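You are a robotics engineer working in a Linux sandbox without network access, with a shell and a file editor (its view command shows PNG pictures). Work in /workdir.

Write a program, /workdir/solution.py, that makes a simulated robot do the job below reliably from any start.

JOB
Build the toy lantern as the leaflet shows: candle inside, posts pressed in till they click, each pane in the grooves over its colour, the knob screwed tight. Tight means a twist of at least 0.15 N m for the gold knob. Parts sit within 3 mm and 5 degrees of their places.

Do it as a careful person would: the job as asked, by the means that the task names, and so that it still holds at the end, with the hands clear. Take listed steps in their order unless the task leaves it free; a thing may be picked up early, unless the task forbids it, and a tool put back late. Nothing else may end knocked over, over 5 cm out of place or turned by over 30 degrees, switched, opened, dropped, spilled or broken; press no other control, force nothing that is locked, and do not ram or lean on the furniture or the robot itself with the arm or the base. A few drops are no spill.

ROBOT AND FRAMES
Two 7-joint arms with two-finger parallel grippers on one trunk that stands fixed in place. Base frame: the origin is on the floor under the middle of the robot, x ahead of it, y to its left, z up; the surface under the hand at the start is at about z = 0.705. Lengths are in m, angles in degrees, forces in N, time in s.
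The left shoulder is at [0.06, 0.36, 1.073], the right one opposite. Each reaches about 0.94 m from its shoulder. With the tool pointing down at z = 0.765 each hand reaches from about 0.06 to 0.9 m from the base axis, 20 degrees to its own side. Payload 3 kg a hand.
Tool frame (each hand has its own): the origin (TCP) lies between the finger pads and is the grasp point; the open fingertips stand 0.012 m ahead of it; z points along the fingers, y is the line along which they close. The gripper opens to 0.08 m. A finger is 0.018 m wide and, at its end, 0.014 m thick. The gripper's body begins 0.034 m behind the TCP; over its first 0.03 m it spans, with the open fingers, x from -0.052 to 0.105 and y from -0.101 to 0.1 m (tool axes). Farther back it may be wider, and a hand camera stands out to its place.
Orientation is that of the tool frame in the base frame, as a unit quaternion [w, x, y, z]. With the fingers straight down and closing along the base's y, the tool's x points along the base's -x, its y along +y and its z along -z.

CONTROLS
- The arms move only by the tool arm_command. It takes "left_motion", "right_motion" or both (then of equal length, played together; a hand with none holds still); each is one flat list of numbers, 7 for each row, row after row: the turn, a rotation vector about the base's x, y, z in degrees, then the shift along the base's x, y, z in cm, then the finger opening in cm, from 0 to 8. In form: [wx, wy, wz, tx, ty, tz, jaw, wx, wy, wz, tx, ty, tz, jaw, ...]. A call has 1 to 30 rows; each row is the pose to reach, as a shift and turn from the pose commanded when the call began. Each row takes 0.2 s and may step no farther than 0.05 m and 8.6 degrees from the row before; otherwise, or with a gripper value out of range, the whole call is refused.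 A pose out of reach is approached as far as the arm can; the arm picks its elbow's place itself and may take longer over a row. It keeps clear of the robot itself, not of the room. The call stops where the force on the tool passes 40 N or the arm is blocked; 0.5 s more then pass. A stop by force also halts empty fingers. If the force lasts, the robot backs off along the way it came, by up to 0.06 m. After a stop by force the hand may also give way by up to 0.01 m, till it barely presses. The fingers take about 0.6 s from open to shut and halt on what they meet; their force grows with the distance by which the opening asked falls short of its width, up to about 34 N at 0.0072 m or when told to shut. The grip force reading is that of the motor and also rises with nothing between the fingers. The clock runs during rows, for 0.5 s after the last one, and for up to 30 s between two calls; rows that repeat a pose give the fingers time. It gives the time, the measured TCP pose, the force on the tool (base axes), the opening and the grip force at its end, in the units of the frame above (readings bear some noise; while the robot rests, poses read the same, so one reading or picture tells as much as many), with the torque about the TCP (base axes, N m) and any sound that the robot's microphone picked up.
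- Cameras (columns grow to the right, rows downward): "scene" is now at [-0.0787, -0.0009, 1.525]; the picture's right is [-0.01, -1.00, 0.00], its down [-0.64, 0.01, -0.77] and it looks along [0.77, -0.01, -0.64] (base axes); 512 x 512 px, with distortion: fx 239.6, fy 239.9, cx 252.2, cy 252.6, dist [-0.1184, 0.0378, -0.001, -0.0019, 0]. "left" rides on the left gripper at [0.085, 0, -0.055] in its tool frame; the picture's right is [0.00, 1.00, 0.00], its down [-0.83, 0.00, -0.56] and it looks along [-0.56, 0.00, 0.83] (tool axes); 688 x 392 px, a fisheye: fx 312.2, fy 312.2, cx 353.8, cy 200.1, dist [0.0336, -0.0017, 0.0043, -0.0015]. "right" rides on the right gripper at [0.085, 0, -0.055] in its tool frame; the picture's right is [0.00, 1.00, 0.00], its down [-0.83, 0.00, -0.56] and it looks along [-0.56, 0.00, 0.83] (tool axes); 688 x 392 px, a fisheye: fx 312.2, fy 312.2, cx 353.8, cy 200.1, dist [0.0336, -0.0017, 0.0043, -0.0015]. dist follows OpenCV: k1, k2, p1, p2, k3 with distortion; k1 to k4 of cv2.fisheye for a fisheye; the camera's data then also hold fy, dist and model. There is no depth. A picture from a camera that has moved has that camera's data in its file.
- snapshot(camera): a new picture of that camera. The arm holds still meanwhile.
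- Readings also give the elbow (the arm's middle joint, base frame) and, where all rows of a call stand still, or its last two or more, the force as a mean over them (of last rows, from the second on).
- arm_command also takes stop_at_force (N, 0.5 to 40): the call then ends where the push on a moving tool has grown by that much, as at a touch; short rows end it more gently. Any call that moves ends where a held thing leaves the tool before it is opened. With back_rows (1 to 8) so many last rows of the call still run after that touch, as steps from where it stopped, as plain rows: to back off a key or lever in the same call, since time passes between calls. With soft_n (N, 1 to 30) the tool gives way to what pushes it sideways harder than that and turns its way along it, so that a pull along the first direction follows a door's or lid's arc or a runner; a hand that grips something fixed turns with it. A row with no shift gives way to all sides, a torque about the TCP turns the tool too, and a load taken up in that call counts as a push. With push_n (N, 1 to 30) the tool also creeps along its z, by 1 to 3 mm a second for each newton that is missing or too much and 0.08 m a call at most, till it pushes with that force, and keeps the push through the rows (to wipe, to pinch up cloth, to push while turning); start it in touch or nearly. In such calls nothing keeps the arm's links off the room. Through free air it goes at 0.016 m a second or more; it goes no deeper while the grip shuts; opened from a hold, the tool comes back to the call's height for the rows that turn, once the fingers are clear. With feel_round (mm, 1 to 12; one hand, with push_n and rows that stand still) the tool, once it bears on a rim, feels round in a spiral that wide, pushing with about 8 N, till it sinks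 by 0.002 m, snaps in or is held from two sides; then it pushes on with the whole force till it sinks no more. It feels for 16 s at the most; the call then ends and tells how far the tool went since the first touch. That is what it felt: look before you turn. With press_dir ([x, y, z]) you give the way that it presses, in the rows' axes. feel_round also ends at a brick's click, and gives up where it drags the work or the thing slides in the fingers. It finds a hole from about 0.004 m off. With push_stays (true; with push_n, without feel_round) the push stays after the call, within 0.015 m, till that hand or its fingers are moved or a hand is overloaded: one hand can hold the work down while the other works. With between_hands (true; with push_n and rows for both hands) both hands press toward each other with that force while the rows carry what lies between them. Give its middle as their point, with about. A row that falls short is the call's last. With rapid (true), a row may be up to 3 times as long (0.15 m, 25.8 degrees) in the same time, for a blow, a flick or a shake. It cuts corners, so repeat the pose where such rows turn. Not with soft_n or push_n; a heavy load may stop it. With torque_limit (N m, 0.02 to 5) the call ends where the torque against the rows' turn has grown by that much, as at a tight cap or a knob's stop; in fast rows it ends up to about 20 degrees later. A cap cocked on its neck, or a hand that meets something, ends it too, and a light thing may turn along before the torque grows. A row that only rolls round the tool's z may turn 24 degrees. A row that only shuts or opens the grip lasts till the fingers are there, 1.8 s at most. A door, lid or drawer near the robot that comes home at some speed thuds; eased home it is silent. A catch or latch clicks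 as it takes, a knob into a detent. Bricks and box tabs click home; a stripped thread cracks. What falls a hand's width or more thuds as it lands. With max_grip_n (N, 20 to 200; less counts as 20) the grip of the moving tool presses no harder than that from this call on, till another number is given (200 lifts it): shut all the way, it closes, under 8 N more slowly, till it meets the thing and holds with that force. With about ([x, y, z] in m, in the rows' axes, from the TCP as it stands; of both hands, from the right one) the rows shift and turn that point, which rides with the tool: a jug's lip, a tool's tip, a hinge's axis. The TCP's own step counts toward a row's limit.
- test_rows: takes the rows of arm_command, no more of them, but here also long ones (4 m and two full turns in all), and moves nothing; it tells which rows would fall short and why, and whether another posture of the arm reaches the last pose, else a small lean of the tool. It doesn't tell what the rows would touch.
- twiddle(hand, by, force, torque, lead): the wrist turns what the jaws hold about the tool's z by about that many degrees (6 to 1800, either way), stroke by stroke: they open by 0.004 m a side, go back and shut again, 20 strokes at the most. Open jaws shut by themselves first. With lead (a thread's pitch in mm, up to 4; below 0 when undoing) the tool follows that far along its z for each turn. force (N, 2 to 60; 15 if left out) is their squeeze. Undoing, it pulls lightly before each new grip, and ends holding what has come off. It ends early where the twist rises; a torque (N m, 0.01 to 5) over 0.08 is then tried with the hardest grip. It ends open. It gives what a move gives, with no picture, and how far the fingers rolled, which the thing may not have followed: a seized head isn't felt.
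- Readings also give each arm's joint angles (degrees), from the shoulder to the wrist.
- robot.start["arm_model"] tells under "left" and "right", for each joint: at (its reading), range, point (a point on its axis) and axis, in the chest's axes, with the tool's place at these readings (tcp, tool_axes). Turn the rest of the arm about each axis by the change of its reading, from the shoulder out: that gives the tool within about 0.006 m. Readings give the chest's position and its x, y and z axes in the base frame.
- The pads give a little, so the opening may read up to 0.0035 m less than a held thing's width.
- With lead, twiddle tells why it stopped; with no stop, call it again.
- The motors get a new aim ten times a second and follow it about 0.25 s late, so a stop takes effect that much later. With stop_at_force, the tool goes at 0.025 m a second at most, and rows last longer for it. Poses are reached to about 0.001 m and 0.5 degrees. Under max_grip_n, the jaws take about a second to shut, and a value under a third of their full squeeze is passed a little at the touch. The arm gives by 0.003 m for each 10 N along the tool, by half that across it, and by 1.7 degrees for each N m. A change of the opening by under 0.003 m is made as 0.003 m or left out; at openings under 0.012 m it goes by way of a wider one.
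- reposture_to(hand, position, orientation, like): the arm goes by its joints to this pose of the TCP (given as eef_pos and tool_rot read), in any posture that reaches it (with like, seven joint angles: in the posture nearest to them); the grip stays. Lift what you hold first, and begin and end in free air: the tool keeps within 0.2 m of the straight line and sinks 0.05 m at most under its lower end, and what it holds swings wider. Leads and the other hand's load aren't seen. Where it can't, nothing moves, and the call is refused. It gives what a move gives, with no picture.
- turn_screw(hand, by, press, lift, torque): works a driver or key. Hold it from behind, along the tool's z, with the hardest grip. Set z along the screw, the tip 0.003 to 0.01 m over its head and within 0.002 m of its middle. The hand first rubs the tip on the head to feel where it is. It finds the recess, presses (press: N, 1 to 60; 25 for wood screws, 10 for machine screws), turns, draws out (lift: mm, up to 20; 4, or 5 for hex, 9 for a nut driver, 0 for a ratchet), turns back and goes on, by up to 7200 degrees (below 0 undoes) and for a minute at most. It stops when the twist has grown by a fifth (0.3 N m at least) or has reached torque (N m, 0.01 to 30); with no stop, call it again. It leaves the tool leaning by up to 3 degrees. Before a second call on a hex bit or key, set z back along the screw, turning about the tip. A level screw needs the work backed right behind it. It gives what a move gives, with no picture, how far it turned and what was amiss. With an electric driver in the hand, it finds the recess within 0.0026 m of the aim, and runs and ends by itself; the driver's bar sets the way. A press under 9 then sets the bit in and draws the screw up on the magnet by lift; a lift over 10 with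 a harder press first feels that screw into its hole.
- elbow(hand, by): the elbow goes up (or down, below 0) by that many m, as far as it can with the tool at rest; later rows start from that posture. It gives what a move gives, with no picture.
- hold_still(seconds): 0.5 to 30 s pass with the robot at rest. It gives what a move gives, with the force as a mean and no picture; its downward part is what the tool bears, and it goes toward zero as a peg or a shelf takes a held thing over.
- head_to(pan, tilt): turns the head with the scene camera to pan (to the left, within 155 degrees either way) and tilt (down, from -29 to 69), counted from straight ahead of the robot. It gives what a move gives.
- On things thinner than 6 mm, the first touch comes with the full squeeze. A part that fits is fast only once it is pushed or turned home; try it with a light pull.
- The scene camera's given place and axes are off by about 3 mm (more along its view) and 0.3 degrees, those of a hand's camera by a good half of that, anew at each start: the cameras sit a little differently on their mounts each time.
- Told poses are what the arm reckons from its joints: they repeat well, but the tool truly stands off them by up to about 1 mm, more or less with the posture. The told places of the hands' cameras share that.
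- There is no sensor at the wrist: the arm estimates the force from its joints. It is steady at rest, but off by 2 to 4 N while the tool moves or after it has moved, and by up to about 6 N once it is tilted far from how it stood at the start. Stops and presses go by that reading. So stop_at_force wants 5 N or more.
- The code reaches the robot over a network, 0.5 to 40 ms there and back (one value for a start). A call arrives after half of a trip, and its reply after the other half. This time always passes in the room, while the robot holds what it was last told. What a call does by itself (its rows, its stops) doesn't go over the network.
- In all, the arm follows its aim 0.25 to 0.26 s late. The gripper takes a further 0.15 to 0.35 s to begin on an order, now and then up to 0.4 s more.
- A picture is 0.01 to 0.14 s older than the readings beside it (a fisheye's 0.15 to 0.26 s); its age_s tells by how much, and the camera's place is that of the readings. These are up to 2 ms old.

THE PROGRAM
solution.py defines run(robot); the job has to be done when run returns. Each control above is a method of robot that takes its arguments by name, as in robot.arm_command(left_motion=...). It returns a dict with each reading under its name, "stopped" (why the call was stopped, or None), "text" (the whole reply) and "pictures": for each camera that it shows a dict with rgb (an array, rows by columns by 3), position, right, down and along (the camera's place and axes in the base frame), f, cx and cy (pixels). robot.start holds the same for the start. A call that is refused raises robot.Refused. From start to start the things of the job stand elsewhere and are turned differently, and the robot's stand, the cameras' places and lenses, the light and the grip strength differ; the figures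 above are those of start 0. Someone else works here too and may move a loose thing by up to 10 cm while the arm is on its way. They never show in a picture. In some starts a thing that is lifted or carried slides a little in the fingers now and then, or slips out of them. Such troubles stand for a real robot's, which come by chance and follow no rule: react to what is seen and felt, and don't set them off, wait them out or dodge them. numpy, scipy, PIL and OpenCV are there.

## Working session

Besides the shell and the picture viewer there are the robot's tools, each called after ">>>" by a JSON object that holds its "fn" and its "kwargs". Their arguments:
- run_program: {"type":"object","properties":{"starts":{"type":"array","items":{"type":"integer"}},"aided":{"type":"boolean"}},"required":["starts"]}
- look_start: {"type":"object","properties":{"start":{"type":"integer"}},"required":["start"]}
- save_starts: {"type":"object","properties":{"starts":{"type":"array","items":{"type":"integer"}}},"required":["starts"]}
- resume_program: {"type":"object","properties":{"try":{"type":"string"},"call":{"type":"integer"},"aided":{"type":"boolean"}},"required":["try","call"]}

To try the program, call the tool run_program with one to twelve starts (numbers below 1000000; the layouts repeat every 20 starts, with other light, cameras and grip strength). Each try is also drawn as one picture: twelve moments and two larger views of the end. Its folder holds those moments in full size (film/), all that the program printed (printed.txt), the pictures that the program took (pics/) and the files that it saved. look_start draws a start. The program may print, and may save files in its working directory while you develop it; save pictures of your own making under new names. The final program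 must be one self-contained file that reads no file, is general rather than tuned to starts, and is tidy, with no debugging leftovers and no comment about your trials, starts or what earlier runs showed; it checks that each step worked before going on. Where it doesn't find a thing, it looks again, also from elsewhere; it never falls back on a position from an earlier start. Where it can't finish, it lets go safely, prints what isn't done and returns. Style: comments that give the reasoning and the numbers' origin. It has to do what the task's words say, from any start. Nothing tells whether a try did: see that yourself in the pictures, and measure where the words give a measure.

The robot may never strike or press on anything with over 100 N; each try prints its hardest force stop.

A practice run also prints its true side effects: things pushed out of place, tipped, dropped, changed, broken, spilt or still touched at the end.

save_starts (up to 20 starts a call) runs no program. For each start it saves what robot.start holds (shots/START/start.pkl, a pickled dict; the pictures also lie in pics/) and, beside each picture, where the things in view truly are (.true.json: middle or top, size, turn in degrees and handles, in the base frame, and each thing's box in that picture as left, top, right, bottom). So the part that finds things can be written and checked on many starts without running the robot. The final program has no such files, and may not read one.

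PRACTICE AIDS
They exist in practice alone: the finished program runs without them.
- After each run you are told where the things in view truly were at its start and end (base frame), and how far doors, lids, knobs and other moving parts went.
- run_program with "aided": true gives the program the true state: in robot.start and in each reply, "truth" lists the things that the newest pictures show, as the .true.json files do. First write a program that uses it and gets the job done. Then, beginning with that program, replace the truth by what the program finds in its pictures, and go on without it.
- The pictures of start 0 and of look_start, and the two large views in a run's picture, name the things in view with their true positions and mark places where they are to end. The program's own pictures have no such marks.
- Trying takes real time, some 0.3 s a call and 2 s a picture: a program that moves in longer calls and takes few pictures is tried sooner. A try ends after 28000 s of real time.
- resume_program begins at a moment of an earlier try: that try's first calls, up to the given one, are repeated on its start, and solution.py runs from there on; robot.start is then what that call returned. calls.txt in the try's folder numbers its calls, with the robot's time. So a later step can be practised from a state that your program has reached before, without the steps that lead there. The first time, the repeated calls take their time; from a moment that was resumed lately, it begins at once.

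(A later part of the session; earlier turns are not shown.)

View /workdir/runs/046_start535/film.png

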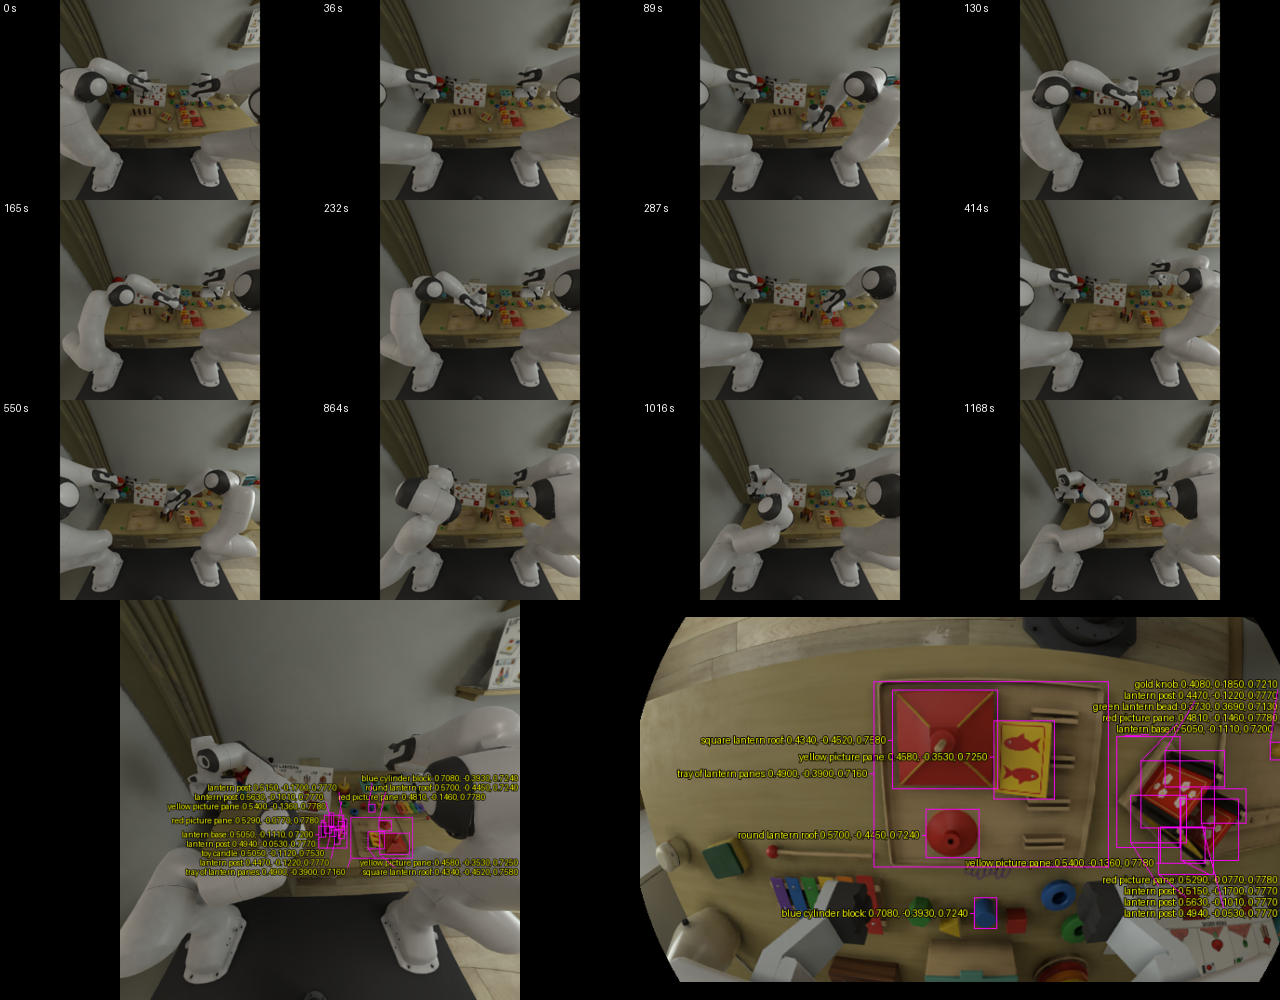

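```bash
cd /workdir && wc -l src/*.py && ls runs | tail -30 && cat dev/build.sh
```

```text
  413 src/a_geom.py
   93 src/b_parts.py
  310 src/c_hand.py
  347 src/d_scene.py
  614 src/e_job.py
 1777 total
039_start518
039_start519
040_start519
041_start519
042_start519
043_start519
044_start520
044_start521
044_start522
044_start523
044_start524
044_start525
044_start526
044_start527
044_start528
044_start529
045_start524
046_start530
046_start531
046_start532
046_start533
046_start534
046_start535
046_start536
046_start537
046_start538
046_start539
047_start533
048_start533
049_start533
#!/bin/bash
cd /workdir
if [ "$1" = final ]; then cat src/*.py > solution.py; else cat src/*.py dev/hooks.py $1 > solution.py; fi
python3 -m py_compile solution.py
```

```bash
cd /workdir && cat src/d_scene.py
```

```text
# ---------------------------------------------------------------- what stands where

class Part:
    """A loose part, standing or as it has fallen."""

    def __init__(self, kind, place):
        self.kind, self.place = kind, place

    def upright(self):
        return tilt_of(self.place) < 8  # a pane leans by up to 4 degrees in its rack

    def heights(self):
        return carry(self.place, self.kind.points)[:, 2]

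    def grasps(self):
        """Every way of taking it with the tool no more than 50 degrees off the vertical.

        A post or pane that has toppled is taken across its foot, the camera toward that end, and
        handed on to the other hand. A pane has the same print both ways up, so either end will do."""
        kind = self.kind
        heights = (kind.grasp, 27 * MM) if kind is CANDLE else (kind.grasp,)  # the fingertips over a rim or its ring
        leans = range(-30, 31, 15) if self.upright() else range(-60, 61, 5)
        ways = [(yaw, lean, height) for yaw in range(0, 360, kind.period or 15) for height in heights
                for lean in leans if abs(lean) <= kind.lean]
        if kind in (POST, *PANES):
            across = [(yaw, -lean, height * MM) for yaw in range(0, 360, 90) for lean in (90, 105, 75)
                      for height in (36, 26, 44, 16) if lean > 80 or height < 30]  # out of the other hand's way
            if kind is POST:
                ways += across + [(*way, True) for way in across if way[1] == -90]
            else:
                ways += across + [(yaw, 180 + lean, kind.top - height) for yaw, lean, height in across]
        return [grasp for grasp in (Grasp(self, *way) for way in ways) if tilt_of(self.place @ grasp.on_part) > 130]


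class Grasp:
    """A way of holding a part: the tool's turn about the part's axis, its lean against that axis
    (degrees), and the TCP's height on it. A shallow one has only the fingertips on a lying post."""

    def __init__(self, part, yaw, lean, height, shallow=False):
        self.part, self.kind, self.lean, self.height, self.shallow = part, part.kind, lean, height, shallow
        self.handed_on = abs(lean) > 60
        self.by_edges = part.kind in PANES and yaw % 180 == 90
        self.width = 73 * MM if self.by_edges else part.kind.width
        self.opening = min(self.width + (18 if part.upright() else 10) * MM, 0.08)
        short = 0  # of the part's axis
        if shallow:
            short = 17 * MM  # 4 mm down its side, which is 2 mm over a tray's rim
        elif self.handed_on and part.kind in PANES and not self.by_edges:
            short = 19 * MM  # so that the pane's edge clears the gripper
        self.on_part = tool_at(height * UP + turn(z=yaw)[:, 0] * np.sign(lean) * short, yaw, lean)

    def tool(self):
        """The tool's pose, raised where a fingertip's corner would hang too low."""
        tool = self.part.place @ self.on_part
        if self.part.upright():
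            floor, wide = tool[2, 3] - 12 * MM, 0
        else:
            floor, wide = max(self.part.heights().min(), TABLE_Z) + 2 * MM, self.opening / 2 + 14 * MM
        lowest = carry(tool, [(9 * MM * a, wide * b, 12 * MM) for a, b in CORNERS])[:, 2].min()
        return drawn(tool, tool[2, 3] + max(floor - lowest, 0))


class Press:
    """The shut fingers, upright and at this yaw, set down on the middle of a part."""

    width = opening = 0.0

    def __init__(self, part, yaw):
        self.part, self.kind, self.yaw = part, part.kind, yaw

    def tool(self):
        line = carry(self.part.place, self.kind.middle[:3, 3]) + np.arange(80)[:, None] * MM * UP
        inside = np.min([piece.distance(carry(inverse(self.part.place), line)) for piece in self.kind.shape], axis=0) < MM
        return tool_at(line[inside][-1] + 12 * MM * UP, self.yaw)


def upended(kind, place):
    """A post's or pane's pose with its ends changed over."""
    return place @ kind.middle @ pose(rotation=turn(y=180)) @ inverse(kind.middle)


def on_floor(kind, place):
    """Whether a part at this pose stands on the table, a tray or its rack."""
    return Part(kind, place).upright() and min(abs(place[2, 3] - z) for z in kind.floors) < 5 * MM


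def laid_flat(kind, place):
    """The poses near this one at which the part lies flat on the table or in a tray, its y axis up."""
    along = unit(place[:3, 2] * [1, 1, 0])
    middle = pose((place @ kind.middle)[:3, 3], np.column_stack([np.cross(UP, along), UP, along]))
    return [at_height(middle, z + kind.points[:, 1].max()) @ inverse(kind.middle) for z in (TABLE_Z, TRAY_Z)]


def slack(kind, shift, degrees, standing):
    """A spread for fit. A standing part may be shifted and turned, and a pane leans in its rack;
    one that has dropped may lie anyhow."""
    if standing:
        return shift, shift, 0.5, 2 * (kind in PANES), 0, degrees * (kind.period > 0)
    return shift, shift, shift, degrees, degrees, degrees * (kind.period > 0)


def refine(kind, guess, views, others=()):
    """Fit a part on each floor that it may stand or lie on or, where that fails, free to lift and tilt.

    A post is so slim that its turn may be far off: where it fits badly, other turns are tried.
    One that lies rests on a side."""
    lying = tilt_of(guess) > 60

    def best_of(guesses, spread, reaches):
        best = guess, 0
        for yaw in (0, -30, 30) if kind is POST and not lying else (0,):
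            for each in guesses if best[1] < 0.8 else ():
                place, share = fit(kind.shape, each @ pose(rotation=turn(z=yaw)), views, spread, reaches, others)
                if share > best[1] and Part(kind, place).heights().min() > TABLE_Z - 6 * MM:
                    best = place, share
        return best

    if lying:
        resting = best_of(laid_flat(kind, guess), (8, 0.5, 8, 0, 8, 0), (12, 6, 3, 2))
    else:
        resting = best_of([at_height(guess, z) for z in kind.floors if on_floor(kind, guess)],
                          slack(kind, 8, 12, True), (12, 6, 3, 2))
    if resting[1] > (0.8 if kind.period else 0.6):  # glossy round parts fit less well
        return resting
    spread = (8, 8, 8, 8, 8, 1) if kind is POST and lying else slack(kind, 8, 8, False)
    free = best_of([guess, shifted(guess, 15 * MM * UP)], spread, (16, 12, 6, 3, 2))
    return free if free[1] > resting[1] + 0.1 else resting


def stubs_fit(place, views):
    """How strong the edges are where a post at this pose has its bare wooden pin and tenon."""
    total = 0
    for view, piece in itertools.product(views, POST.shape[1:]):
        points, pixels, normal = outline(view, piece, place, 1.0)
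        keep = view.within(pixels) & ~view.hidden(carry(place, points), [(POST.shape[0], place)], "black")
        colours = sample(view.rgb, pixels[:, None] + np.array([-1.2, 1.2])[:, None] * normal[:, None])
        total += np.linalg.norm(colours[:, 0] - colours[:, 1], axis=1)[keep].sum()
    return total


def showing(views, shape, place):
    """The views that have most of the shape in sight."""
    corners = carry(place, np.concatenate([piece.points for piece in shape if piece.colour]))
    return [view for view in views
            if np.mean(view.within(view.project(corners)) & ~view.hidden(corners, ())) > 0.7]


def agreement(kind, place, views):
    """How well a part fits in the two views that suit it best.

    A true part fits in every view; the toys and the leaflet's drawings fit in one at most."""
    spread = slack(kind, 4, 6, True) if on_floor(kind, place) else slack(kind, 2, 2, False)
    shares = sorted(fit(kind.shape, place, [view], spread, (6, 3, 2))[1] for view in showing(views, kind.shape, place))
    return np.mean([0.4, *shares][-2:])


def confirm(kind, guesses, views):
    """The poses that these rough ones lead to, each with how well the part fits there."""
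    results = []
    for guess in guesses:
        seen = showing(views, kind.shape, guess)
        if seen:
            place, _ = refine(kind, guess, seen)
            if kind is POST and tilt_of(place) > 60:
                place = max(place, upended(kind, place), key=lambda each: stubs_fit(each, seen))
            # The freer a fit was to turn and lift the shape, the better it has to be.
            flat = any(alike(place, each, 2 * MM, 1) for each in laid_flat(kind, place))
            results.append((place, agreement(kind, place, seen) - (0 if on_floor(kind, place) else 0.04 if flat else 0.1)))
    return results


def among(kind, place, places):
    return any(alike(place @ kind.middle, other @ kind.middle, 25 * MM) for other in places)


def best_places(kind, results, least):
    """The places that fit better than this, best first, each thing once."""
    places = []
    for place, share in sorted(results, key=lambda each: -each[1]):
        if share > least and not among(kind, place, places):
            places.append(place)
    return places


def pane_kind(place, views):
    """A pane's colour is the one that covers most of it; the other is its print."""
    points = carry(place, MM * np.array([(x, 0, z) for x in range(-33, 34, 6) for z in range(30, 97, 6)]))
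    red = sum((sample(view.mask("red"), view.project(points)[None])
               - sample(view.mask("yellow"), view.project(points)[None])).sum()
              for view in showing(views, RED_PANE.shape, place) or views)
    return RED_PANE if red > 0 else YELLOW_PANE


def row_pose(places, along):
    """The pose on the table of a full row of four parts (60 mm apart) along the x or y axis, or None."""
    if len(places) == 4:
        points = np.array(sorted((place[:2, 3] for place in places), key=lambda point: point[along]))
        if np.allclose(np.linalg.norm(np.diff(points, axis=0), axis=1), 0.06, atol=0.008):
            x, y = points[-1] - points[0]
            return pose([*points.mean(axis=0), TABLE_Z], turn(z=np.degrees(np.arctan2(y, x)) - 90 * along))
    return None


def square_up(posts, earlier):
    """Posts stand square in their rack, 60 mm apart: the row tells their turn better than each alone."""
    for part, old in itertools.product(posts, earlier):
        if apart(part.place, old.place) < 8 * MM:
            part.place = pose(part.place[:3, 3], old.place[:3, :3])
    for one, other in sorted(itertools.combinations(posts, 2), key=lambda two: apart(two[0].place, two[1].place)):
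        if abs(wrap(apart(one.place, other.place), 0.06)) < 5 * MM:
            x, y = (one.place - other.place)[:2, 3]
            for part in (one, other):
                part.place = pose(part.place[:3, 3], turn(z=np.degrees(np.arctan2(y, x))))


class Scene:
    """The lantern as far as it is built, the loose parts and the trays."""

    def __init__(self):
        self.base = None
        self.todo, self.built = list(STEPS), []
        self.lantern = list(BASE.shape)  # in the base's own frame
        self.loose = []
        self.trays, self.leaflet = {}, []
        self.first_views, self.first_parts = [], []  # the table before anything was touched

    def next_step(self):
        """The leaflet's next step. The panes' order is free, so a fallen one waits till the rack is empty."""
        standing = [part.kind for part in self.loose if part.upright()]
        if self.todo[0][0] in PANES:
            return next((step for step in self.todo if step[0] in PANES and step[0] in standing), self.todo[0])
        return self.todo[0]

    def add(self, kind, place):
        self.todo = [step for step in self.todo if step[1] is not place]
        self.built.append((kind, place))
        self.lantern += moved(kind.shape, place)

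    def lacks(self, kind):
        """Whether fewer loose parts of this kind are known than are still needed."""
        return sum(part.kind is kind for part in self.loose) < sum(each is kind for each, _ in self.todo)

    def things(self, but=None):
        """Every piece that stands on the table, as (piece, pose)."""
        return [*placed(self.lantern, self.base), *sum(self.trays.values(), []),
                *[each for part in self.loose if part is not but for each in placed(part.kind.shape, part.place)]]

    def relief(self, part=None, more=()):
        """The heights round a loose part, without that part, or else round the lantern."""
        return Relief([*self.things(but=part), *self.leaflet, *more], (part.place if part else self.base)[:3, 3])

    def top(self):
        if self.base is None:
            return RACK_Z + POST.top
        return max(carry(place, piece.points)[:, 2].max() for piece, place in self.things())

    def near(self, place, but=None):
        """The pieces close enough to hide a part at this place or to blend with it."""
        return [(piece, at) for piece, at in self.things(but)
                if np.linalg.norm(carry(at, piece.points.mean(axis=0))[:2] - place[:2, 3]) < 0.17]

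    def find_lantern(self, views):
        """Look for the lantern all over the table: by its fields, or by its roof once that hides them."""
        roofed = ROOF in [kind for kind, _ in self.built]
        kind = Kind("lantern", moved(ROOF.shape, seat(0, 0, 100)), 90, BASE.floors) if roofed else BASE
        rotations = [turn(z=yaw) for yaw in range(0, kind.period, 10)]
        best, last = 0.5, [] if self.base is None else [self.base]
        for guess in last + candidates(kind.shape, views, BASE_Z, rotations, 5):
            seen = showing(views, kind.shape, guess)
            if roofed:  # red panes and the round roof blur its outline
                guess, _ = max((fit(kind.shape, guess @ pose(rotation=turn(z=yaw)), seen, (20, 20, 0.5, 0, 0, 15), (30, 20, 12, 6))
                                for yaw in (0, -30, 30)), key=lambda each: each[1])
            # Of the turns that look alike, the one nearest to the last keeps the seats' order.
            yaws = yaw_of(guess) + np.arange(0, 360, kind.period)
            for yaw in sorted(yaws, key=lambda each: abs(wrap(each - sum(map(yaw_of, last))))):
                place, share = fit(self.lantern, pose(guess[:3, 3], turn(z=yaw)), seen, (8, 8, 0.5, 0, 0, 8))
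                if share > best + 0.02:
                    best, found = share, place
        if best > 0.5:
            self.base = found
        return best > 0.5

    def fallen_guesses(self, kind, views, standing):
        """Rough poses at which a part of this shape may have come to rest after a fall."""
        if kind in (ROOF, ROUND_ROOF):  # too broad to topple
            return []
        if not kind.period:
            rotations = [turn(z=yaw) @ turn(x=90) for yaw in range(0, 360, 10)]
            return candidates(kind.shape, views, TRAY_Z + kind.points[:, 1].max(), rotations, 20)
        places = tumbled(kind.shape[0], views, self.first_views, placed(self.lantern, self.base), 25)
        places = [min(place, upended(kind, place), key=tilt_of) for place in places]
        if kind is POST:  # most likely it rests on one of its sides
            return [place @ pose(rotation=turn(z=-np.degrees(np.arctan2(*place[2, :2])))) for place in places]
        # A pane on its long edge in the rack differs too little from the one that stood there.
        return places + [place @ pose([-49 * MM, 0, 36.5 * MM], turn(y=90)) for place in standing]

    def sift(self, kind, guesses, views):
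        """The places, with their fit, where these guesses lead to what can be a part.

        A thing that fitted as well before anything was touched, where no part stood, is a toy, a shadow
        or a drawing."""
        first = [part.place for part in self.first_parts if part.kind in kind.twins]
        built = [self.base @ place for each, place in self.built if each in kind.twins]
        return [(place, share) for place, share in confirm(kind, guesses, views)
                if share > 0.5 and not among(kind, place, built)
                and (among(kind, place, first) or agreement(kind, place, self.first_views) < share - 0.1)]

    def find_kind(self, kind, views):
        """As many parts of this shape as are still needed. Fallen ones are sought where too few are seen to stand."""
        count = sum(each in kind.twins for each, _ in self.todo)
        rotations = [turn(z=yaw) for yaw in range(0, max(kind.period, 1), 10)]
        results = self.sift(kind, candidates(kind.shape, views, np.mean(kind.floors), rotations, 20), views)
        standing = best_places(kind, results, 0)
        if self.first_views and len(best_places(kind, results, 0.85)) < count:
            results += self.sift(kind, self.fallen_guesses(kind, views, standing), views)
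        places = best_places(kind, results, 0.62 if kind.period else 0.72)[:count]  # a circle is easily matched
        if count == 4 and not self.first_views:  # four in a row are in their rack, even if one is hard to see
            along, tray_shape = (1, POST_TRAY) if kind is POST else (0, PANE_TRAY)
            rows = [four for four in itertools.combinations(standing, 4) if row_pose(four, along) is not None]
            if rows:
                places, self.trays[along] = rows[0], placed(tray_shape, row_pose(rows[0], along))
        return [Part(pane_kind(place, views) if kind in PANES else kind, place) for place in places]

    def racked_posts(self):
        return [part for part in self.loose if part.kind is POST and on_floor(POST, part.place)]

    def find_parts(self, views):
        """Look for all parts that are not built in yet. Tells whether they and both trays are found."""
        earlier = self.racked_posts()
        kinds = dict.fromkeys(kind.twins[0] for kind, _ in self.todo)
        self.loose = [part for kind in kinds for part in self.find_kind(kind, views)]
        square_up(self.racked_posts(), earlier)
        return len(self.trays) == 2 and not any(self.lacks(kind) for kind, _ in self.todo)

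    def find_leaflet(self, views):
        """Look for the leaflet behind the posts, so that the hands can keep clear of it."""
        guesses = [pose([part.place[0, 3] + 0.14, part.place[1, 3], TABLE_Z], turn(z=yaw))
                   for part in self.racked_posts() for yaw in (-10, 0, 10)]
        place, share = max((fit(LEAFLET, guess, views, (40, 40, 0, 0, 0, 10), (30, 20, 12, 6, 3)) for guess in guesses),
                           key=lambda each: each[1], default=(None, 0))
        self.leaflet = placed(LEAFLET, place) if share > 0.25 else []

    def remember(self, views):
        """Keep how the untouched table looks, to tell later what has changed."""
        self.first_views, self.first_parts = views, [Part(part.kind, part.place) for part in self.loose]
```

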